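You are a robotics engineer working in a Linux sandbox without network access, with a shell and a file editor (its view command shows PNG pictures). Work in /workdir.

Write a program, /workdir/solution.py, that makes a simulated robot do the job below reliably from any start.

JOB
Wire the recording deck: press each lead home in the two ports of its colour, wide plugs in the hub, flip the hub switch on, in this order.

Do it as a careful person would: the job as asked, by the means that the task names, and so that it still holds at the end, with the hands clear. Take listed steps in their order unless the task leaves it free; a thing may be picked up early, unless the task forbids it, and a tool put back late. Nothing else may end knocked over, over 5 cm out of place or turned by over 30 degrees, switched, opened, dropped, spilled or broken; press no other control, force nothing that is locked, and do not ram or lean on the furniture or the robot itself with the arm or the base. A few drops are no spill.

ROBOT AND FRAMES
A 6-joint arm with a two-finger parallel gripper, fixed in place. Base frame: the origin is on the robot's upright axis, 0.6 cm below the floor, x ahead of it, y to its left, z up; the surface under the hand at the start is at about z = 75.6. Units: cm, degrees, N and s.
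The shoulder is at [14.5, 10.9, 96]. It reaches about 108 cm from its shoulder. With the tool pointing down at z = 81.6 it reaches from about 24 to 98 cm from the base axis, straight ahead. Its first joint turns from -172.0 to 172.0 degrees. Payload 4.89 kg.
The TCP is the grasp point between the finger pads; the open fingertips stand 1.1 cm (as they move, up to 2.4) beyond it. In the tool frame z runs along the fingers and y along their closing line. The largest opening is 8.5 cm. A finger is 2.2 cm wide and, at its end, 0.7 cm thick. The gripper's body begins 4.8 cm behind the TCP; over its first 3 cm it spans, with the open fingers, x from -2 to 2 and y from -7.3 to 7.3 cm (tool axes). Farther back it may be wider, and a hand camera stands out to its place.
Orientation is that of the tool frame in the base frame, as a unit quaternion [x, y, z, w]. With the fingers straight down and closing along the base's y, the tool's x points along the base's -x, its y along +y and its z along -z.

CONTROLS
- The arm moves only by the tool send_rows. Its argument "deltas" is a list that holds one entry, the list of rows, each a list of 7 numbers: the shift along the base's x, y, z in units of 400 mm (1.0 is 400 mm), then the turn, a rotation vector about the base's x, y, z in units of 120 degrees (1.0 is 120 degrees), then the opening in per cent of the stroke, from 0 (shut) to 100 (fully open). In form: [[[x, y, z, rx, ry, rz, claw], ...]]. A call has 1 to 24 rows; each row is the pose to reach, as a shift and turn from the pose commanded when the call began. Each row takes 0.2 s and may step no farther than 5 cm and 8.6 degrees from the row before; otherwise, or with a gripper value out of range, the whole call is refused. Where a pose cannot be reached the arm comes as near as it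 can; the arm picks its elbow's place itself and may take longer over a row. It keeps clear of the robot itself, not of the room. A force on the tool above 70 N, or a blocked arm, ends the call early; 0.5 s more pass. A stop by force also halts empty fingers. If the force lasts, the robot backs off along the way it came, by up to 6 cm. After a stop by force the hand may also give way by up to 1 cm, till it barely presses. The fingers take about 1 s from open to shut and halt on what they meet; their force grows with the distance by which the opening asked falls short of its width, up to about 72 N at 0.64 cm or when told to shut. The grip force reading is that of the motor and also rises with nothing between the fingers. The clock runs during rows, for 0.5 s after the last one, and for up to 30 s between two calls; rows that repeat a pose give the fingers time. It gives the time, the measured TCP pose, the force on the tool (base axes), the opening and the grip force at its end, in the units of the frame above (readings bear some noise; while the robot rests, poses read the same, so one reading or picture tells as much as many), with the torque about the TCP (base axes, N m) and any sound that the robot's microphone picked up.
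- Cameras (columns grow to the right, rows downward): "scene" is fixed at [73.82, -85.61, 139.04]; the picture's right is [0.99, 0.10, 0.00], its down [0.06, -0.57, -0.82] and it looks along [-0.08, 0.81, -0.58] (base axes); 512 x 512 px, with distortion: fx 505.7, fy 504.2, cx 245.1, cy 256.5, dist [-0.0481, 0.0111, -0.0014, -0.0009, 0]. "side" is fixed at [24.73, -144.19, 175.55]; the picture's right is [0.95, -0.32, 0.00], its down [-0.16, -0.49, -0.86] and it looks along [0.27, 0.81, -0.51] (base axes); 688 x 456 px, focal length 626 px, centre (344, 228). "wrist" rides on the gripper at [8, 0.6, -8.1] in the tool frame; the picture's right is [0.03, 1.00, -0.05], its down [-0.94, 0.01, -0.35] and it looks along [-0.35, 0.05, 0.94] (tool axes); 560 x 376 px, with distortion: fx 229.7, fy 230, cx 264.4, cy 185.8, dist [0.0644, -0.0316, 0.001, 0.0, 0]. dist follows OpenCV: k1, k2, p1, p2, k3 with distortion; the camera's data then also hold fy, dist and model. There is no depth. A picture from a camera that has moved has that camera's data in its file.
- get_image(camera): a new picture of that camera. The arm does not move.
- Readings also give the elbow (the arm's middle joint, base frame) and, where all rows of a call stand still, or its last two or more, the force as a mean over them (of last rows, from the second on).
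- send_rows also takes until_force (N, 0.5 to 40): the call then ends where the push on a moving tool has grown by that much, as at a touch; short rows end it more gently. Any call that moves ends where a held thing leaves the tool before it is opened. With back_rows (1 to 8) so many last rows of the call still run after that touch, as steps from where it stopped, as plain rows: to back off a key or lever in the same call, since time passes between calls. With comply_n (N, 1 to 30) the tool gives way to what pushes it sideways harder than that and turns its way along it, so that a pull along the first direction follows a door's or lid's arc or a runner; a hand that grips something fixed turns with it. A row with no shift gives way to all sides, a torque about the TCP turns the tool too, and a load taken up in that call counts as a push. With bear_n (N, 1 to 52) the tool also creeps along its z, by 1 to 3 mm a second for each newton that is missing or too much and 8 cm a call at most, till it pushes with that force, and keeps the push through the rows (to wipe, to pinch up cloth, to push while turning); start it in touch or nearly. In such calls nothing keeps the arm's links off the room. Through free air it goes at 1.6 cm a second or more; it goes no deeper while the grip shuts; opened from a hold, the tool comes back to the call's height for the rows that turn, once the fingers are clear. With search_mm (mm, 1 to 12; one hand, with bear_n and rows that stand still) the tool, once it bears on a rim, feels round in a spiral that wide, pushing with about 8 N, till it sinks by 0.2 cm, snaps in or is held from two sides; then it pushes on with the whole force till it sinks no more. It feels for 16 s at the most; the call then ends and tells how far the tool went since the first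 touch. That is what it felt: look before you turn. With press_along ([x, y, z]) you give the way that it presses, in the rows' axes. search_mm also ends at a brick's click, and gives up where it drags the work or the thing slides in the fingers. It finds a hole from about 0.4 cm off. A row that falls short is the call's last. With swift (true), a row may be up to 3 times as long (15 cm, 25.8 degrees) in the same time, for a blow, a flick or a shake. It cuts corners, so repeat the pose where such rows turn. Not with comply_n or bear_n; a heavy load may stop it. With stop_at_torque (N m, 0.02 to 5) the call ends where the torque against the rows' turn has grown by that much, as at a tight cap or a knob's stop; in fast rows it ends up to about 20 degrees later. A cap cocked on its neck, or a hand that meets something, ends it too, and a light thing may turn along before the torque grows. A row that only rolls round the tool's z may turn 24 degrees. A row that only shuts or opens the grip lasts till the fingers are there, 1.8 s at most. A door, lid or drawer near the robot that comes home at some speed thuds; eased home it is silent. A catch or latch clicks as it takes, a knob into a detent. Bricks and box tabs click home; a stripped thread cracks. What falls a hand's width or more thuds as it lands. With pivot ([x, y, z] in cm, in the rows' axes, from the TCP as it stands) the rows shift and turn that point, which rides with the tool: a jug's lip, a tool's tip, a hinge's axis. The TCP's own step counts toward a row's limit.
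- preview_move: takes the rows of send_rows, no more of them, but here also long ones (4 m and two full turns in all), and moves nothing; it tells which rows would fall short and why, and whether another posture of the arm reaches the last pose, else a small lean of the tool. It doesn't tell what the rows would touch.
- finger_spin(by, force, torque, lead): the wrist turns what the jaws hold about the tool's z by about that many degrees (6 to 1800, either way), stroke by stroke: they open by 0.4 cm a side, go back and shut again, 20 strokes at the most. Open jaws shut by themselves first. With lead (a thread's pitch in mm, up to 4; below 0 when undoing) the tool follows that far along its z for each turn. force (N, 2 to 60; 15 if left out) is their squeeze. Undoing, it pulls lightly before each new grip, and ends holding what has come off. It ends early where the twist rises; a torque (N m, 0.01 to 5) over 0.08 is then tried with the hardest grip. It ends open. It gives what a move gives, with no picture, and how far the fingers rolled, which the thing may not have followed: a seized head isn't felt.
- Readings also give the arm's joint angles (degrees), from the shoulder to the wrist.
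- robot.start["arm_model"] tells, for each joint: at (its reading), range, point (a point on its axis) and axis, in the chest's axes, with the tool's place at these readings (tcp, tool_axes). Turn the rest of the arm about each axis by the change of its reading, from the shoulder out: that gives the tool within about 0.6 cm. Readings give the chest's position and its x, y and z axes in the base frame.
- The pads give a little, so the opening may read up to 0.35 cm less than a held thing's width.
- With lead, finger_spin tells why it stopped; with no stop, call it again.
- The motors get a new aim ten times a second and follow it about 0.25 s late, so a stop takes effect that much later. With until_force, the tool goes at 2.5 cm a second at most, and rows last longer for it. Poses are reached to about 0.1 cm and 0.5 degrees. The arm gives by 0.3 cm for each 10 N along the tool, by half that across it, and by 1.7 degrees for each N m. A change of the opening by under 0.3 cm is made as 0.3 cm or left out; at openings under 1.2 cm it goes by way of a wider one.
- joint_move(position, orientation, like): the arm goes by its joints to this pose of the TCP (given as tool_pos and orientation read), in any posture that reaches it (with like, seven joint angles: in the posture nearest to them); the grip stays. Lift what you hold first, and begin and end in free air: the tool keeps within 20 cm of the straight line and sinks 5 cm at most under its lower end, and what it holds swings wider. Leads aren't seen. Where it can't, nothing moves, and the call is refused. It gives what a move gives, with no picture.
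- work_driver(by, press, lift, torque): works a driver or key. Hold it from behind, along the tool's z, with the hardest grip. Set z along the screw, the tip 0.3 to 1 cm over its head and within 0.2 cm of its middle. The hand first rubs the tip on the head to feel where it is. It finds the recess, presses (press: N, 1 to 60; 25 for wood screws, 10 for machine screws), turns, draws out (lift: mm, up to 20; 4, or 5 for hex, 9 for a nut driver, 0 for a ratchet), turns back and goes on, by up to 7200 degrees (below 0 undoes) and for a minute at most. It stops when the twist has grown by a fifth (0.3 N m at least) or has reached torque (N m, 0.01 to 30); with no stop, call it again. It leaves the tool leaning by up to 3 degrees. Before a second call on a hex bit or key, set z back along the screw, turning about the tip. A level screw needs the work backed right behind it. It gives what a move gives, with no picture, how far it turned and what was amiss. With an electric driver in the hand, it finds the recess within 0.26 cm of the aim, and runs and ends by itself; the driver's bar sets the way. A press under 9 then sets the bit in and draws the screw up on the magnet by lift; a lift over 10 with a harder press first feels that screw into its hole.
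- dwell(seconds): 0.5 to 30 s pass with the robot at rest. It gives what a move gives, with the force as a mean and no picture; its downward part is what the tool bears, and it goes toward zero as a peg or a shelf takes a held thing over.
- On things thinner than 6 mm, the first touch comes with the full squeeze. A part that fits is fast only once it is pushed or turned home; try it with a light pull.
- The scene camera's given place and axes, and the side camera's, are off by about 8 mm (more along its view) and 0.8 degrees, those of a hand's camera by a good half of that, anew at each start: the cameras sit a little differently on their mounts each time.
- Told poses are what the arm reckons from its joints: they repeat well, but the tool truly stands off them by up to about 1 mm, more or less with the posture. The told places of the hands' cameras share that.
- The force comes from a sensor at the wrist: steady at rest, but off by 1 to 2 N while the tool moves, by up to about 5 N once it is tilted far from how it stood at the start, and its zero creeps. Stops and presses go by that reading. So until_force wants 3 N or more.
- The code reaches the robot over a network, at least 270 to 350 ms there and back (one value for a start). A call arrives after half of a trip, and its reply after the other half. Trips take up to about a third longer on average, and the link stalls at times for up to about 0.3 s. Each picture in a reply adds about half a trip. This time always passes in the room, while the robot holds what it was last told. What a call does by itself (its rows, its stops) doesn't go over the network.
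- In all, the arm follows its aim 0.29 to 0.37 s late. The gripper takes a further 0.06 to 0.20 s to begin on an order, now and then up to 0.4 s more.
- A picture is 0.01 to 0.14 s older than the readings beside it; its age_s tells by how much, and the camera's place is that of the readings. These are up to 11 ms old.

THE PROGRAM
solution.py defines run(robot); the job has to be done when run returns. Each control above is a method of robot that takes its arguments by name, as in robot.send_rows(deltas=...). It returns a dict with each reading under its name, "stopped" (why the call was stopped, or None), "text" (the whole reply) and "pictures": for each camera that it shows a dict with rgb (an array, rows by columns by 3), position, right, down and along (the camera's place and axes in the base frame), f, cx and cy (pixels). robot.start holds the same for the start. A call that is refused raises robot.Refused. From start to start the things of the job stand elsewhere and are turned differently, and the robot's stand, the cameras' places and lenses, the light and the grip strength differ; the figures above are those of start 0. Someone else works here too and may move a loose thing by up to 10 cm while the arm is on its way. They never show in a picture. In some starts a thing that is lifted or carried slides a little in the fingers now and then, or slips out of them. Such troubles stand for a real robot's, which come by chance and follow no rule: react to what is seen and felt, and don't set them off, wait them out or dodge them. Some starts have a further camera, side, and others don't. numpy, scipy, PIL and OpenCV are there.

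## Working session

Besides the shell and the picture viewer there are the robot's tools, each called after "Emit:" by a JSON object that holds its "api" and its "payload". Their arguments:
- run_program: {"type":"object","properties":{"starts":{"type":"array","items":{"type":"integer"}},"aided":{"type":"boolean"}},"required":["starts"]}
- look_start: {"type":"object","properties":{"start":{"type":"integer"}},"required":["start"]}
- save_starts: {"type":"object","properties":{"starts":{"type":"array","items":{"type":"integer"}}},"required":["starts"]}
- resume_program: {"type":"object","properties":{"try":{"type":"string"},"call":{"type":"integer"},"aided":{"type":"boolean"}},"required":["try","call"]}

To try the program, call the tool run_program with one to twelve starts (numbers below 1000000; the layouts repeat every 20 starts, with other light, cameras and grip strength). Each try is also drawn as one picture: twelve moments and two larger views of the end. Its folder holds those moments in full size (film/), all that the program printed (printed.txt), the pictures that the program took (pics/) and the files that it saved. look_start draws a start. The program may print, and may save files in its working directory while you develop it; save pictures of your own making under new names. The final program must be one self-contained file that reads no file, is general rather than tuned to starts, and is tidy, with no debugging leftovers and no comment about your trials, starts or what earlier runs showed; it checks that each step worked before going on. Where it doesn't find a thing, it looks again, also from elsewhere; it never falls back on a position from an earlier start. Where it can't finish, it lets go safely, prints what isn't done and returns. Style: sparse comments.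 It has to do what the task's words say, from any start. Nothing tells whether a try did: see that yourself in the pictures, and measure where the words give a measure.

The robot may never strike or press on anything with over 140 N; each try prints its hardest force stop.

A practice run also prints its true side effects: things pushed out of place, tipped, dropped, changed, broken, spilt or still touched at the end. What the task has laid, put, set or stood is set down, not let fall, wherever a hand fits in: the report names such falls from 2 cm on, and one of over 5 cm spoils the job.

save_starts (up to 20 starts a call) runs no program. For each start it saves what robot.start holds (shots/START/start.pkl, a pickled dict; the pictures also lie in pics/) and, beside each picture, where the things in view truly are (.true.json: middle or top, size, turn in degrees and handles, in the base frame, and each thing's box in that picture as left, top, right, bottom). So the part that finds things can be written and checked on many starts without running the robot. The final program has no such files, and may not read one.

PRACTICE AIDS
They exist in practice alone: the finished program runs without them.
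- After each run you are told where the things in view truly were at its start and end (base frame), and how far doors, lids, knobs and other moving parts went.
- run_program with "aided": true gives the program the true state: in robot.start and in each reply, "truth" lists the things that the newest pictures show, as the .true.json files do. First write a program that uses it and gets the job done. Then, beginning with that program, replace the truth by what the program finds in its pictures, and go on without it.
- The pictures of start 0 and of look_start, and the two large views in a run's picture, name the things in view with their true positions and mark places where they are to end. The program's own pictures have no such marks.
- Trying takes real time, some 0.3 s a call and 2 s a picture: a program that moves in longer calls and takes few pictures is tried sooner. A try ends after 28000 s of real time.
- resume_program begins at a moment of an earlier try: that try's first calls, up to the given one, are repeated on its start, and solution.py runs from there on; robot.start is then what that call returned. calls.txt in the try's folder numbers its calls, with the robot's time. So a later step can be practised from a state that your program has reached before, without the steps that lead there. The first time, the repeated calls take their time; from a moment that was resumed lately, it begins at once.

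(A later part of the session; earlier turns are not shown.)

```bash
cd /workdir && sed -n 1,360p src/g_job.py
```

```text
CARRY_Z = 4.4
CARRY_X = -8.0
CLEAR_Z = 6.0
TRAVEL_Z = 10.5
HANGING_Z = 32.0
TURNING_Y = 19.0
WALL_ROLL = 3.5
PLUG_SAG = 0.04
SLIDER_TOP = 7.0
ROUNDS = 80
MISREADINGS = (LookupError, ValueError, cv2.error)
# Stations for looking: the camera's place and the tool's lean.
OVERVIEW = [(-17, y, 22, -21) if k % 2 else (-14, y, 21, 0) for k, y in enumerate(np.linspace(-28, 24, 7))]
WIDE_SEARCH = [(-23, y, 24, -21) for y in (24, 8, -9, -26, -38)] + [(-10, y, 22, 0) for y in (-36, -19, -2, 15)]
LAYING_X = -4.5
# For laying a loop down: the share of the way back, and the height of the fingertips.
LAYING_PATH = [(0, HANGING_Z - SHUT_REACH), (0, 22), (0.14, 20.5), (0.37, 18), (0.65, 14), (0.88, 7), (0.96, 4)]
# The rows of a thrust, from where the port begins to resist. The arm lags, so it gets only a part of the way.
THRUSTS = [(1.6, 1.05, 1.05), (3.2, 1.6, 2, 2), (4.7, 1.8, 2.7, 2.7)]
SLID_MOST = 5.5
# Pushed off its middle, the deck turns by about this many degrees for each cm that it gives way.
DECK_TURN = 1.0
# The wrist yields to a thrust and dips the plug's tip by about this many degrees.
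THRUST_DIP = 1.0
NEAREST_WRIST, HAND_LENGTH = 32.0, 26.6
GLANCES = ((0, 0, 0), (0, -8, -6), (-6, 6, -3), (6, 0, 4))


def mask_fixtures(view, deck):
    """Leaves in the view's free area only what may show loose leads."""
    mask = np.zeros(view.clear.shape, np.uint8)
    solids = [lattice((0.05, 7), (y, y + 4), (0, 7)).reshape(-1, 3) for y in range(-32, 32, 4)]
    solids += [seat(port)(part) for port in deck.seated for part in plug_parts(port.kind, 0.15)[:2]]
    for corners in solids:
        if ((corners - view.pose.p) @ view.pose.R[:, 2]).min() > 1:
            paint(view, corners, mask)
    view.free = view.clear * (1 - mask)
    return view


def best_fit(plug, views, spread, changes):
    """The best of several fits that begin at these changes of the plug's pose."""
    fits = [fit_plug(plug._replace(pose=plug.pose * change), views, plug.pose, spread) for change in changes]
    fits = [fit._replace(score=fit.score * coverage(fit, views, body_points(fit.kind)) ** 0.5) for fit in fits]
    return max(fits, key=lambda fit: fit.score - 0.15 * np.linalg.norm(fit.pose.p - plug.pose.p))


class Hand:
    """The moves that the job is made of."""

    def __init__(self, arm, deck):
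        self.arm, self.deck, self.pushes = arm, deck, Counter()

    def route(self, goal, **options):
        """Goes to the goal, by way of the deck's middle where the hand would sweep the wall."""
        here = self.arm.pose
        turn = heading(goal) - heading(here)
        if abs(turn) < 150 and all(self.deck.fits(pose, 2, WALL_Y + 0.5) for pose in between(here, goal, 2, 8)):
            return self.arm.move(goal, **options)
        first, last = (pose.shifted(y=min(TURNING_Y - pose.p[1], 0)) for pose in (here, goal))
        halfway = Pose((first.p + last.p) / 2, attitude(heading(here) + turn / 2))
        return self.arm.move(first, halfway, last, goal, **options)

    def rise(self):
        """Takes the empty hand up, opening on the way, and sheds cords that cling in or round the fingers."""
        arm, here = self.arm, self.arm.pose
        if not self.deck.fits(here, arm.gap, WALL_Y - 0.5):
            here = Pose(here.p, rot("x", WALL_ROLL) @ here.R)
        for gap in (None, 3, 6) if here.p[2] < TRAVEL_Z - 1 else ():
            if gap:
                arm.move(here.shifted(z=0.5), step=0.5, rest=4, gap=gap, until_force=6)
            clear = here.shifted(z=max(CLEAR_Z - here.p[2], 0))
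            if not (arm.move(clear, step=1, rest=0, until_force=8)
                    or arm.move(here.shifted(z=TRAVEL_Z - here.p[2]), step=1, rest=0, until_force=8,
                                gap=max(arm.gap, 4.5 * self.deck.fits(clear, 4.5, WALL_Y + 0.5)))):
                if np.linalg.norm(arm.force[:2]) > 2.5:
                    note('   hooked', arm.force) #DEV
                    arm.move(arm.pose.shifted(z=12), step=1, gap=1.3, until_force=12)
                break
            note('   rise stopped', self.arm.force, extra(self.arm.reply)) #DEV

    def look_from(self, stations):
        self.rise()
        if abs(stations[0][1] - self.arm.pose.p[1]) > abs(stations[-1][1] - self.arm.pose.p[1]):
            stations = stations[::-1]
        views = []
        for *place, lean in stations:
            self.route(Pose(place, attitude(0, lean)) * Pose(-self.arm.mount.p), step=4.9, rest=2, gap=STROKE)
            views.append(self.arm.look())
        return views

    def descend(self, tool, gap, leeway, landing=None, to_touch=False):
        """Brings the open fingers down round something; False if they land too high."""
        arm = self.arm
        if landing:
            if not self.descend(landing, 0, 0.3):
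                return False
            stopped = arm.move(tool.shifted(z=landing.p[2] - tool.p[2]), step=0.3, until_force=6)
            arm.move(gap=gap, rest=4)
        else:
            self.route(tool.shifted(z=5.5), gap=gap, rest=0 if arm.gap < gap + 3.5 else 3)
            stopped = arm.move(tool.shifted(z=1.2), step=0.5, rest=0, until_force=6)
        if not (stopped or arm.move(tool, step=0.25, until_force=5)) and to_touch:
            arm.move(tool.shifted(z=-0.35), step=0.1, until_force=3)
        note('   landed', arm.pose.p - tool.p, extra(arm.reply)) #DEV
        return arm.pose.p[2] - tool.p[2] < leeway

    def shut(self):
        """Shuts the fingers, and eases them on a cord, which creeps out of a hard grip; True if they hold something."""
        arm = self.arm
        arm.move(gap=0, rest=3)
        note('   shut', arm.reply['opening'], arm.reply['gripper_force'], extra(arm.reply)) #DEV
        if arm.reply["opening"] < (0.35 if arm.reply["gripper_force"] > 35 else 0.1):
            arm.move(gap=CORD_GAP, rest=10)
            note('   eased', arm.reply['opening'], arm.reply['gripper_force'], extra(arm.reply)) #DEV
        if not arm.holding:
            self.release()
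        return arm.holding

    def carry(self, goal):
        """Takes what is held to the goal, low over the deck; False if it snags or slips out."""
        here = self.arm.pose
        lifted = here.shifted(x=min(CARRY_X + 2 - here.p[0], 0), z=max(goal.p[2] - here.p[2], 0))
        stopped = (self.arm.move(lifted, step=0.5, rest=0, until_force=9)
                   or self.route(goal, step=2, rest=2, until_force=9))
        note('   carried', self.arm.force, self.arm.reply['opening'], extra(self.arm.reply)) #DEV
        return not stopped

    def release(self):
        self.arm.move(gap=max(self.arm.reply["opening"] + 0.7, 1.3), rest=3)

    def lower(self, height):
        """Sets what is held down on the deck right below and lets go."""
        here = self.arm.pose
        self.arm.move(here.shifted(z=height - here.p[2]), step=0.4, until_force=5)
        self.release()

    def let_go(self):
        if self.arm.holding:
            self.lower(SHUT_REACH + 0.2)
        self.rise()

    def lay_loop(self, lead, place, goal):
        """Lifts a lead by the bend held at this place and lays it at the goal, plugs first; True if it came up.

        A crossed lead is turned round; its bend is then let go tilted, so that the cord isn't wrung."""
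        arm, gripped = self.arm, self.arm.pose
        top = gripped.shifted(*(lead.ends.mean(0) - place.p)[:2] / 2, HANGING_Z - gripped.p[2])
        top.p[1] = min(top.p[1], max(gripped.p[1], TURNING_Y))
        if arm.move(top, step=2, rest=0, until_force=7) and np.linalg.norm(arm.force) > 3:
            note('   snagged', arm.pose.p, arm.force, extra(arm.reply)) #DEV
            arm.move(gripped.shifted(z=2), step=1)
            self.lower(gripped.p[2] + 0.2)
        note('   up', arm.reply['opening'], arm.force, 'flip', self.deck.crossed(lead, place), extra(arm.reply)) #DEV
        if not arm.holding:
            return False
        turned = self.deck.crossed(lead, place)
        hold = hand_at((0, 0), 0, heading(place.inv() * gripped) + 180 * turned, 0)
        while goal[1] > 0 and not self.deck.fits(Pose(goal) * hold, PINCH_GAP):
            goal = goal - (0, 0.5, 0)
        room = (np.linalg.norm(arm.frame(goal)[:2]) - NEAREST_WRIST) / HAND_LENGTH
        tilt = rot("y", -turned * np.degrees(np.arcsin(np.clip(room, 0, 0.85))))
        path = [Pose((LAYING_X + share * (goal[0] - LAYING_X), goal[1], z), tilt) * hold for share, z in LAYING_PATH]
        arm.move(top, step=1.5, rest=0)
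        self.route(Pose(path[0].p - (4, 0, 0), hold.R), step=2.2, rest=0)
        arm.move(path[0], step=0.8, turn=5, rest=4)
        arm.move(*path[1:], step=1.3, rest=0)
        note('   laid', arm.pose.p - path[-1].p, arm.reply['opening'], arm.reply['joint angles'][3], extra(arm.reply)) #DEV
        if turned:
            self.release()
            arm.move(arm.pose * Pose((0, 0, -4)), Pose(goal + (0, 0, TRAVEL_Z + 2), hold.R), step=1, rest=0)
        else:
            arm.move(Pose(goal + (0, 0, 1.2)) * hold, step=1.3, rest=0)
            self.lower(SHUT_REACH + 0.2)
        return True

    def approach(self, port, hold, search):
        """Brings the held plug before its port; returns the tool's pose for the plug at home, or None."""
        arm = self.arm
        if not self.deck.admits(port, hold, 0.4):
            return None
        for roll in (0, by_wall(port) * WALL_ROLL):
            home = seat(port) * Pose((0, 0, PLUG_SAG), rot("x", roll)) * hold.inv()
            before = home.shifted(x=-port.kind.tip - 0.4)
            above = before.shifted(x=-0.3, z=max(arm.pose.p[2] - before.p[2], 0))
            if not arm.move(above, before, step=0.5, until_force=5):
                break
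            note('   blocked', arm.pose.p - before.p, arm.force, extra(arm.reply)) #DEV
            arm.move(above.shifted(x=-0.7, y=-by_wall(port)), step=0.5, rest=3)
            arm.aim = arm.measured()
        else:
            return None
        if search:
            arm.move(rest=3, bear_n=9, search_mm=6, press_along=arm.frame.R[:, 0].tolist())
            arm.aim = arm.measured()
            note('   search', arm.pose.p - home.p, arm.force, arm.reply['opening'], extra(arm.reply, 100)) #DEV
            home = home.shifted(0, *(arm.pose.p - home.p)[1:])
        return home

    def push(self, port, home):
        """Feels the tip in until the port resists, then thrusts until the plug snaps home or is blocked.

        The deck slides away from a slow push; against a brief one its inertia holds it.
        Every other go at a port leaves the gentlest thrust out."""
        arm, latched, thrusts, tip = self.arm, self.arm.latched, THRUSTS[self.pushes[port] % 2:], port.kind.tip
        depth, limit, given = max(arm.pose.p[0] - home.p[0] + 0.1, 0.15 - tip), 0.9, 0
        mouth, dip = Pose((0, port.y, 0)), THRUST_DIP
        self.pushes[port] += 1
        while depth < limit and arm.latched <= latched:
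            stopped = arm.move(home.shifted(x=depth), step=0.2, rest=2)
            reached, force = arm.pose.p[0] - home.p[0], -arm.force[0]
            note(f'      {depth:.2f}', arm.pose.p - home.p, arm.force, arm.reply['opening'], extra(arm.reply)) #DEV
            on_rim = force > 8 and reached < max(0.22 - tip, -0.85)
            if stopped or on_rim or not (thrusts and arm.holding) or arm.latched > latched:
                break
            if force > (4 if reached > -0.58 else 14):
                onset = max(reached - min(force / 30, 0.3), -0.72)
                gave = max(onset + 0.6 - given, 0)
                turn = rot("z", -DECK_TURN * gave * np.clip(port.y / 8, -1, 1))
                home, given = mouth * Pose(R=turn) * mouth.inv() * home, given + gave
                home, dip = Pose(home.p, rot("y", -dip) @ home.R), 0
                rows = onset + np.array(thrusts.pop(0))
                arm.move(home.shifted(x=onset - 0.1), step=0.7, rest=2)
                stopped = arm.send([home.shifted(x=x) for x in rows])
                note(f'      jab {onset:.2f}', arm.pose.p - home.p, arm.force, extra(arm.reply)) #DEV
                if stopped:
                    break
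                depth, limit = rows[-1], min(rows[-1] + 1.5, SLID_MOST - self.deck.slid(port.y))
            else:
                depth += 0.3

    def slide_deck(self):
        """Grips the hub and slides the deck to its working place."""
        arm, deck = self.arm, self.deck
        y = np.clip(4 + 3 * (deck.slid(27) - deck.slid(-27)), -8.5, 8.5)
        astride = Pose((HUB_DEPTH / 2, y, 5.2), attitude(-90))
        note('  -> slide deck', round(y, 1), np.array([deck.slid(k) for k in (-27, 0, 27)]), deck.way_back.p) #DEV
        self.route(astride.shifted(z=8), gap=STROKE, rest=0)
        if not arm.move(astride.shifted(z=3), astride, step=0.5, until_force=6) and self.shut():
            gripped = aim = arm.pose
            for _ in range(3):
                aim = deck.way_back * gripped * arm.pose.inv() * aim
                stopped = arm.move(aim, step=0.3, turn=0.7, rest=2, until_force=40)
                note('   drawn', arm.pose.p - gripped.p, arm.force, arm.reply['opening'], extra(arm.reply)) #DEV
                if stopped or np.linalg.norm(arm.force) > 45:
                    break
            arm.move(arm.pose, step=0.5)
            moved = arm.pose * gripped.inv()
            deck.frame = arm.frame = arm.frame * Pose(moved.p * (1, 1, 0), rot("z", moved.yaw))
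        arm.move(gap=STROKE, rest=3)
        arm.move(arm.pose.shifted(z=8), step=2, rest=0)

    def resists(self):
        """Pulls lightly at the held plug; if it is fast, the hand returns."""
        arm, here = self.arm, self.arm.pose
        stopped = arm.move(here.shifted(x=-1.8), step=0.25, rest=2, until_force=7)
        note('   pulled', arm.pose.p - here.p, arm.force, extra(arm.reply)) #DEV
        fast = arm.holding and (stopped or arm.force[0] > 3.5)
        if fast:
            arm.move(here, step=0.25)
        return fast

    def leave(self, port, latched):
        """Lets go of the plug if it has snapped home since this count, or holds; True if so."""
        arm = self.arm
        arm.move(arm.pose)
        if arm.latched <= latched and not self.resists():
            return False
        self.release()
        self.deck.seated.add(port)
        if arm.latched > latched:
            self.deck.snapped.add(port)
        return True

    def press_again(self, port, depth):
        """Takes a new grip of a plug that stands this deep in its port; it ends at home or on the deck."""
        deck, latched, gap = self.deck, self.arm.latched, 2 * port.kind.half_width + 0.8
        home = seat(port) * Pose(R=rot("x", by_wall(port))) * hand_at((-0.45, 0), -0.45, 0, 8)
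        if not self.descend(home.shifted(x=depth), gap, 0.3):
            return
        if not self.shut():
            deck.seated.discard(port)
            return
        if depth < -0.35 or port not in deck.snapped or not self.resists():
            self.push(port, home)
        if not self.leave(port, latched):
            deck.seated.discard(port)
            self.carry(Pose((CARRY_X, min(port.y, 25), home.p[2]), home.R))
            self.lower(SHUT_REACH + 0.2)


class Job(Hand):
    """Looks the deck over, does one step, and so on, until every plug is seen in its port."""

    def __init__(self, arm, deck):
        super().__init__(arm, deck)
        self.setbacks, self.fumbles, self.twists, self.shifts, self.levels = (Counter() for _ in range(5))
        self.tried, self.laid = deque(maxlen=6), set()
        self.slack, self.just_slid = 0, False
        self.views, self.tops, self.plugs, self.leads = [], {}, [], []

    def overview(self):
        """Looks the deck over, and keeps the frame on it if it has slid."""
        arm, deck = self.arm, self.deck
        places = lattice(0, [port.y for port in deck.ports], PORT_Z)
        for glance in (None, *GLANCES, None):
            views = self.look_from(OVERVIEW)
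            shift, agreeing = deck_shift(views, places)
            if agreeing >= 4:
                deck.frame = arm.frame = arm.frame * shift
                if agreeing >= 9 or abs(shift(places) - places).max() < 0.3:
                    return [read_colours(arm.place(view)) for view in views]
            elif glance:
                rough = sight_deck(arm, glance)
                deck.frame = arm.frame = rough.shifted(z=arm.frame.p[2] - rough.p[2])
        raise LookupError("the deck is out of sight")

    def plug_at(self, port, views):
        """The plug that the views show in this port, or None."""
        body = body_points(port.kind)
        views = sorted(views, key=lambda v: abs(v.pose.p[1] - port.y) - 30 * seen(v, seat(port)(body)).mean())[:3]
        plug = best_fit(Plug(port.colour, port.kind, seat(port), 0), views, (0.6, 0.08, 0.05, 2, 2, 2),
                        [Pose((x, 0, 0)) for x in (0, -0.5, -1)])
        shown = [coverage(plug, [view], body) for view in views]
        note(f'   seat {port.colour} {port.y:.1f}', plug.pose.p - seat(port).p, round(plug.score, 2), np.array(shown)) if abs(plug.pose.p[0] + 1.35) > 0.14 or plug.score < 0.35 or max(shown) < 0.8 or min(shown) < 0.45 else 0 #DEV
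        if self.arm.latched >= len(self.deck.seated):
            return plug if np.mean(shown) > 0.2 else None
        return plug if np.mean(shown) > 0.5 and plug.score > 0.3 else None

    def check_seats(self, views):
        """Forgets plugs that have left their ports, and sees to one that isn't fast; True if there is none."""
        arm, deck = self.arm, self.deck
        depths = {port: plug.pose.p[0] - seat(port).p[0] for port in deck.seated if (plug := self.plug_at(port, views))}
        deck.seated = set(depths)
        deck.snapped &= deck.seated
        arm.latched = np.clip(arm.latched, 0, len(depths))
        doubts = {port: (port not in deck.snapped) - depth - 0.2 * self.shifts[port] for port, depth in depths.items()}
        if arm.latched == len(depths) or max(doubts.values()) < (0.1 if deck.vacant else -0.1):
            return True
        port = max(doubts, key=doubts.get)
        self.shifts[port] += 1
        note(f'  -> again {port.colour} {port.y:.1f}', round(depths[port], 2)) #DEV
        self.press_again(port, depths[port])
        return False

    def read_leads(self, views):
        """Finds the leads that aren't wired yet; True if all of them are in sight."""
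        self.views = [mask_fixtures(view, self.deck) for view in views]
        self.tops = top_maps(self.views)
        self.plugs = find_plugs(self.views, self.tops, self.deck.vacant)
        colours = sorted({port.colour for port in self.deck.vacant})
        self.leads = [lead for c in colours if (lead := find_lead(c, self.tops, self.plugs))]
        return len(self.leads) == len(colours)

    def grasp_for(self, plug, port, close=(), seen_as=None):
        others = [other for other in self.plugs if other is not plug]
        return plan_grasp(seen_as or plug, port, others, [*close, *self.views], self.deck, self.tried)
```

```bash
cd /workdir && sed -n 360,700p src/g_job.py
```

```text
    def options(self, lead):
        """The lead's loose plugs, each with a cost, its port and its grasp, the best first."""
        ports = sorted((port for port in self.deck.vacant if port.colour == lead.colour), key=lambda p: p.y)
        options, crossing = [], 0.9 if self.deck.crossed(lead) else 4
        for plug in sorted(lead.plugs, key=lambda plug: plug.pose.p[1]):
            port = next(port for port in ports if port.kind == plug.kind)
            ports.remove(port)
            grasp = self.grasp_for(plug, port)
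            cost = grasp.cost + 0.01 * abs(plug.pose.p[1] - port.y) + 0.5 * self.setbacks[port]
            if not grasp.firm:
                cost += 0.5 * free_spots(plug.colour, plug.pose.p, self.leads, self.tops, self.deck)[1][0]
            for mate in (other for other in lead.plugs if other is not plug):
                before, after = plug.pose.p[1] - mate.pose.p[1], port.y - mate.pose.p[1]
                cost += grasp.firm * (3 * ramp(abs(after), 3.5, 1.5) + (before * after < 0) * crossing
                                      + 0.08 * max(abs(after) - 18, 0))
            note(f'   {plug.kind.name}', plug.pose.p, f'{plug.pose.yaw:.0f} score {plug.score:.2f} grasp {grasp.cost:.1f} cost {cost:.1f}') #DEV
            if grasp.cost < 6:
                options.append((cost, plug, port, grasp))
        return sorted(options, key=lambda option: option[0])

    def pick(self, plug, port, grasp):
        """Looks again from close by and grips the plug; returns it with the grasp used, or None."""
        arm = self.arm
        self.route(grasp.tool.shifted(z=TRAVEL_Z - grasp.tool.p[2]), gap=4.5, rest=0)
        arm.move(grasp.tool.shifted(z=5.5), step=2, rest=2)
        close = mask_fixtures(read_colours(arm.look()), self.deck)
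        again = best_fit(plug, [close], (0.4, 0.4, 0.03, 1, 1, 12), [Pose()])
        note('   close', (plug.pose.inv() * again.pose).p, round(again.pose.yaw - plug.pose.yaw), round(again.score, 2)) #DEV
        if again.score < 0.2:
            return None
        grasp = self.grasp_for(plug, port, [close], again)
        if not grasp.tool:
            return None
        show_grasp(self, again, grasp, close) #DEV
        leeway = 0.45 if grasp.on_body else 0.25
        if self.descend(grasp.tool, grasp.gap + 0.05, leeway, grasp.landing, not grasp.on_body) and self.shut():
            return again, grasp
        return None

    def lay_aside(self, plug, gripped):
        """Lays the plug down in a free place, pointing at the ports as far as the wrist allows."""
        hold = plug.pose.inv() * gripped
        level = plug.pose.p[2] - on_ground(plug.pose.p)[2]
        spots = free_spots(plug.colour, plug.pose.p, self.leads, self.tops, self.deck)[0]
        for spot, share in product(spots if self.arm.holding else (), (1, 0.7, 0.4, 0)):
            turn = -share * plug.pose.yaw
            tool = Pose((*spot[:2], level), rot("z", turn) @ plug.pose.R) * hold
            if abs(heading(gripped) + turn) < 175 and self.deck.fits(tool, 2.4):
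                note('   aside', spot[:2], share) #DEV
                self.carry(tool.shifted(z=CARRY_Z - 1))
                break
        self.lower(gripped.p[2] + 0.05)

    def unwind(self, plug, gripped):
        """Opens the loop that keeps the held plug on its edge by drawing it far past its mate, and tips it over."""
        arm, hold = self.arm, flat(plug.pose).inv() * gripped
        mate = next(port for port in self.deck.seated if port.colour == plug.colour)
        side = np.copysign(1, mate.y - plug.pose.p[1])
        far_y = np.clip(mate.y + 30 * side, -34, TURNING_Y)
        outward, tilt = rot("z", 40 * side), rot("x", -50 * side)
        spots, costs = free_spots(plug.colour, np.array([-10, far_y, 0]), self.leads, self.tops, self.deck)
        for spot in spots[np.argsort(costs + 3 * ramp(side * (spots[:, 1] - mate.y), 12, 0))]:
            upright, tipped = Pose(spot + (0, 0, 6), outward) * hold, Pose(spot + (0, 0, 1.3), outward @ tilt) * hold
            if self.deck.fits(upright, 2.4) and self.deck.fits(tipped, 2.4):
                break
        note('   unwind', far_y, spot) #DEV
        self.carry(Pose((-12, far_y, 6), outward) * hold)
        self.carry(upright)
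        arm.move(tipped.shifted(z=1.5), tipped, step=0.4, turn=5, until_force=7)
        note('   rolled', arm.pose.p - tipped.p, arm.force, extra(arm.reply)) #DEV
        self.release()
        arm.move(arm.pose * Pose((0, 0, -4)), upright, step=0.7, rest=0)

    def held(self, plug, hold):
        """The plug's pose in the tool frame, corrected if a new picture shows that it has slid; None if it is gone."""
        view = read_colours(self.arm.look())
        plug = plug._replace(pose=self.arm.pose * hold)
        kept = best_fit(plug, [view], (0.08, 0.05, 0.03, 1, 1.5, 2), [Pose()])
        slid = best_fit(plug, [view], (0.3, 0.05, 0.05, 1, 1.5 if plug.colour == "white" else 3, 2),
                        [Pose((x, 0, 0)) for x in (0, -0.6, 0.6)])
        fit = slid if slid.score > max(kept.score + 0.05, 0.4) else kept
        show_held(self, kept, hold, slid, view) #DEV
        return centred(fit.pose, self.arm.pose) if max(kept.score, slid.score) > 0.05 else None

    def wire(self, plug, port, grasp):
        """One go at a plug: it ends in its port or on the deck. True if that was the plan."""
        arm = self.arm
        picked = self.pick(plug, port, grasp)
        if not picked:
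            return False
        (plug, grasp), gripped = picked, arm.pose
        width, leeway = 2 * plug.kind.half_width, min(0.06 + 0.015 * self.setbacks[port], 0.15)
        least = 2 * plug.kind.half_height if plug.kind.name == "round" else width
        askew = not least - leeway < arm.reply["opening"] < width + leeway
        if grasp.landing:
            way = -(plug.kind.tip + 2.8) * direction(plug.pose.yaw)
            arm.move(gripped.shifted(*way, 0.2), step=0.4, rest=0, until_force=6)
        if askew or not grasp.firm:
            on_edge = askew and grasp.on_body and plug.kind.name != "round" and arm.reply["opening"] > 0.8
            twisted = on_edge and self.deck.begun(plug.colour)
            self.twists[plug.colour] += twisted
            if twisted and self.twists[plug.colour] > 1:
                self.unwind(plug, gripped)
            else:
                self.lay_aside(plug, gripped)
            return twisted or not grasp.firm
        hold = centred(plug.pose, gripped)
        waiting = Pose((CARRY_X, min(port.y, 25), CARRY_Z)) * hold.inv()
        arrived = self.carry(waiting) and arm.reply["opening"] > 0.8
        for search in (False, True) if arrived else ():
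            hold, latched = self.held(plug, hold), arm.latched
            if not hold:
                break
            if home := self.approach(port, hold, search):
                if arm.latched <= latched:
                    self.push(port, home)
                deck_gave = arm.pose.p[0] > home.p[0] + 1
                if self.leave(port, latched):
                    return True
            arm.move(arm.pose.shifted(x=-1), waiting, step=1, rest=2)
            if not arm.holding or (home and deck_gave):
                break
        self.lay_aside(plug, gripped)
        return False

    def pinch(self, lead, wish):
        """Grips the cord near where the wish costs least; returns that place, or None."""
        x, y, _ = lead.cord[wish(lead.cord).argmin()]
        close = read_colours(self.look_from([(min(x, -11), min(y, 24), 19, -18)])[0])
        cost, place, tool, gap = plan_pinch(lead, wish, close, self.deck, self.tried)
        note(f'   pinch {cost:.1f}', np.array([x, y]), *((place.p, round(place.yaw), round(heading(tool))) if tool else ())) #DEV
        if not tool:
            return None
        show_pinch(tool, close, gap) #DEV
        self.tried.append(tool)
        return place if self.descend(tool, gap, 0.5, to_touch=True) and self.shut() else None

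    def relocate(self, lead, middle, leeway):
        """Moves a whole lead, by the bend of its loop, to about this y."""
        reach = distance_to(lead.ends, lead.cord)
        bend = reach[reach < LOOP_LENGTH + 3].max()
        goal = loop_place(lead.colour, middle, leeway, self.tops)
        note(f'  -> move {lead.colour}', goal[:2]) #DEV
        self.shifts[lead.colour] += 1
        self.fumbles[lead.colour] = 0
        self.laid.add(lead.colour)
        place = self.pinch(lead, lambda points: 0.5 * abs(distance_to(lead.ends, points) - bend))
        if not place:
            return False
        splay = 1.5 * max(bend - distance_to(lead.ends, place.p) - 1.5, 0)
        goal[1] = np.clip(goal[1], BERTHS[0] + splay / 2, BERTHS[-1] - splay)
        return self.lay_loop(lead, place, goal)

    def tug(self, lead):
        """Draws an end that can't be made out or reached into the open, by its cord."""
        note(f'  -> tug {lead.colour}') #DEV
        self.laid.discard(lead.colour)
        place = self.pinch(lead, lambda points: 0.2 * abs(distance_to(lead.ends, points) - 6))
        if place:
            gripped = self.arm.pose
            end = lead.ends[distance_to(place.p[None], lead.ends).argmin()]
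            for spot in free_spots(lead.colour, end, self.leads, self.tops, self.deck)[0]:
                tool = gripped.shifted(*(spot - end)[:2])
                if self.deck.fits(tool, PINCH_GAP):
                    self.carry(tool.shifted(z=CARRY_Z))
                    break
            self.lower(gripped.p[2] + 0.05)
        return bool(place)

    def advance(self, lead, piled):
        """Does the next step toward wiring this lead; True if it went as planned."""
        options, span = self.options(lead), self.deck.span(lead.colour)
        if not self.deck.begun(lead.colour) and self.shifts[lead.colour] < 4 + self.setbacks[lead.colour] / 2:
            easy, hidden = sum(grasp.cost < 1 for *_, grasp in options) == 2, len(lead.plugs) < 2
            if hidden and lead.colour in self.laid:
                return self.tug(lead)
            averted = any(abs(plug.pose.yaw) > 135 for plug in lead.plugs)
            awkward = hidden or averted or self.deck.crossed(lead) or self.fumbles[lead.colour] > 1
            if remote(lead.lane, span) > 0.75 or awkward or (piled and not easy and self.deck.open(span)):
                near_end = span[abs(span - lead.lane.mean()).argmin()]
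                return self.relocate(lead, span.mean() if self.deck.open(span) else near_end, 8)
        if not options:
            return self.tug(lead)
        _, plug, port, grasp = options[0]
        note(f'  -> {plug.kind.name} {plug.colour} to {port.y:.1f}') #DEV
        if self.wire(plug, port, grasp):
            return True
        self.setbacks[port] += 1
        self.fumbles[port.colour] += 1
        self.tried.append(grasp.tool)
        return False

    def step(self):
        leads = self.leads
        levels = np.array([self.levels[lead.colour] for lead in leads])
        efforts = np.array([1 + 0.5 * self.shifts[lead.colour] + (lead.cord[:, 1].max() > 28) for lead in leads])
        lead, berth = plan_work(leads, levels, efforts, self.deck)
        if berth is None:
            done = self.advance(lead, any(touch(lead, other) > 0.5 for other in leads if other is not lead))
        else:
            done = self.relocate(lead, berth, 2.5)
        if done:
            self.levels[lead.colour] = max(self.levels.values(), default=0) + 1
        else:
            note('   FAILED') #DEV
            self.setbacks[lead.colour] += 1

    def work(self):
        """Looks the deck over and does one step; True once there is nothing left to wire."""
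        views = self.overview()
        note(f'round {len(_D.get("frames", ()))} call {ncalls()} t {self.arm.reply["time"]:.0f} seated {len(self.deck.seated)} latched {self.arm.latched} slid {self.deck.slid(-27):.1f} {self.deck.slid(27):.1f} room {WALL_ROOM + self.deck.way_back((0, 27.5, 0))[1] - 27.5:.1f}') #DEV
        keep_state(self) #DEV
        astray = self.deck.astray(self.slack)
        self.slack += 0.3 * (astray and self.just_slid)
        self.just_slid = astray
        if astray:
            self.slide_deck()
            return False
        if not self.check_seats(views):
            return False
        in_sight = self.read_leads(views)
        show_round(self, views, self.plugs) #DEV
        if not self.deck.vacant:
            return True
        if not in_sight:
            self.read_leads(views + [read_colours(view) for view in self.look_from(WIDE_SEARCH)])
        if not self.leads:
            raise LookupError("no loose lead is in sight")
        self.step()
        return False

    def wire_all(self):
        mishaps = 0
        for _ in range(ROUNDS):
            if _ > DEV_ROUNDS: return False #DEV
            try:
                if self.work():
                    break
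            except (*MISREADINGS, self.arm.robot.Refused):
                note(_tb.format_exc()) #DEV
                mishaps += 1
                if mishaps > 3:
                    raise
                self.let_go()
        return not self.deck.vacant

    def find_slider(self):
        """The middle of the red slider on top of the hub, or None."""
        cells = lattice(np.arange(1, 6.5, CELL), np.arange(-HUB_HALF, HUB_HALF, CELL), SLIDER_TOP - 0.2)
        views = []
        for stations in ([(-2, y, 23, -10) for y in (0, -12)], [(-6, y, 26, 0) for y in (-6, 6)]):
            views += [read_colours(view) for view in self.look_from(stations)]
            blobs, count = ndimage.label(hull(views, cells, lambda v: v.member["red"]) > 0.5)
            sizes = np.bincount(blobs.ravel())[1:]
            if count and sizes.max() > 50:
                note('  slider', cells[blobs == sizes.argmax() + 1].mean(0), sizes) #DEV
                return cells[blobs == sizes.argmax() + 1].mean(0)
        return None

    def switch_on(self):
        arm = self.arm
        first = slider = self.find_slider()
        for force in (10, 22, 38):
            if slider is None:
                break
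            beside = Pose((slider[0], slider[1] + 2.2, SLIDER_TOP - 1.2 + SHUT_REACH), attitude())
            arm.move(beside.shifted(z=4), gap=0, rest=5)
            arm.move(beside, step=0.5, until_force=5)
            arm.move(beside.shifted(y=first[1] - slider[1] - 4.5), step=0.2, until_force=force)
            note('  pushed', arm.pose.p - beside.p, arm.force, extra(arm.reply)) #DEV
            arm.move(arm.pose.shifted(y=0.6), arm.pose.shifted(y=0.6, z=8), step=2)
            self.overview()
            slider = self.find_slider()
            if slider is not None and first[1] - slider[1] > 1.8:
                return True
        return False


def read_ports(arm):
    """Surveys the deck from close by; its ports, or None unless all twelve are made out."""
    places, views = survey(arm)
    if len(places) != PORT_COUNT:
        return None
    middle = Pose((0, places[3:9, 1].mean(), 0))
    arm.frame = arm.frame * middle
    views = [read_colours(arm.place(view)) for view in views]
    arm.cast = colour_cast(views)
    places = middle.inv()(places)
    outer = abs(places[:, 1]) > HUB_HALF
    if outer.sum() != len(LEADS):
        return None
    ports = [Port(colour, LEADS[colour][end], y) for end, group in enumerate((places[~outer], places[outer]))
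             for colour, y in zip(label_colours(views, group), group[:, 1])]
    return sorted(ports, key=lambda port: port.y) if len(ports) == PORT_COUNT else None


def sight_deck(arm, glance):
    """A rough frame for the deck, as seen from high above."""
    arm.move(arm.frame.inv() * arm.home * Pose(glance), rest=2, gap=STROKE)
    return find_deck([arm.picture("scene"), arm.picture("wrist")])


def locate(arm):
    """Sets the arm's frame on the deck and returns the deck, looking from elsewhere if need be."""
    for glance in GLANCES:
        arm.frame, arm.mount_fix = sight_deck(arm, glance), Pose()
        if ports := read_ports(arm):
            return Deck(arm.frame, ports)
    return None


def run(robot):
    arm = Arm(robot)
    deck = locate(arm)
    if not deck:
        print("Not done: the ports could not be made out; no lead is wired and the hub is off.")
        return
    job, switched = Job(arm, deck), False
    register(job) #DEV
    try:
        switched = job.wire_all() and job.switch_on()
        if switched and arm.latched < PORT_COUNT:
            job.wire_all()
    except (*MISREADINGS, robot.Refused) as trouble:
        print("Stopped:", trouble)
        note(_tb.format_exc()) #DEV
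    job.let_go()
    for port in deck.vacant:
        print(f"Not done: a {port.kind.name} {port.colour} plug is not in its port.")
    if arm.latched < len(deck.seated):
        print("Not done: a plug has not snapped home.")
    if np.linalg.norm(deck.to_first_frame(deck.frame.p)) > 5:
        print("Not done: the deck has slid out of its place.")
    if not switched:
        print("Not done: the hub is not switched on.")
```

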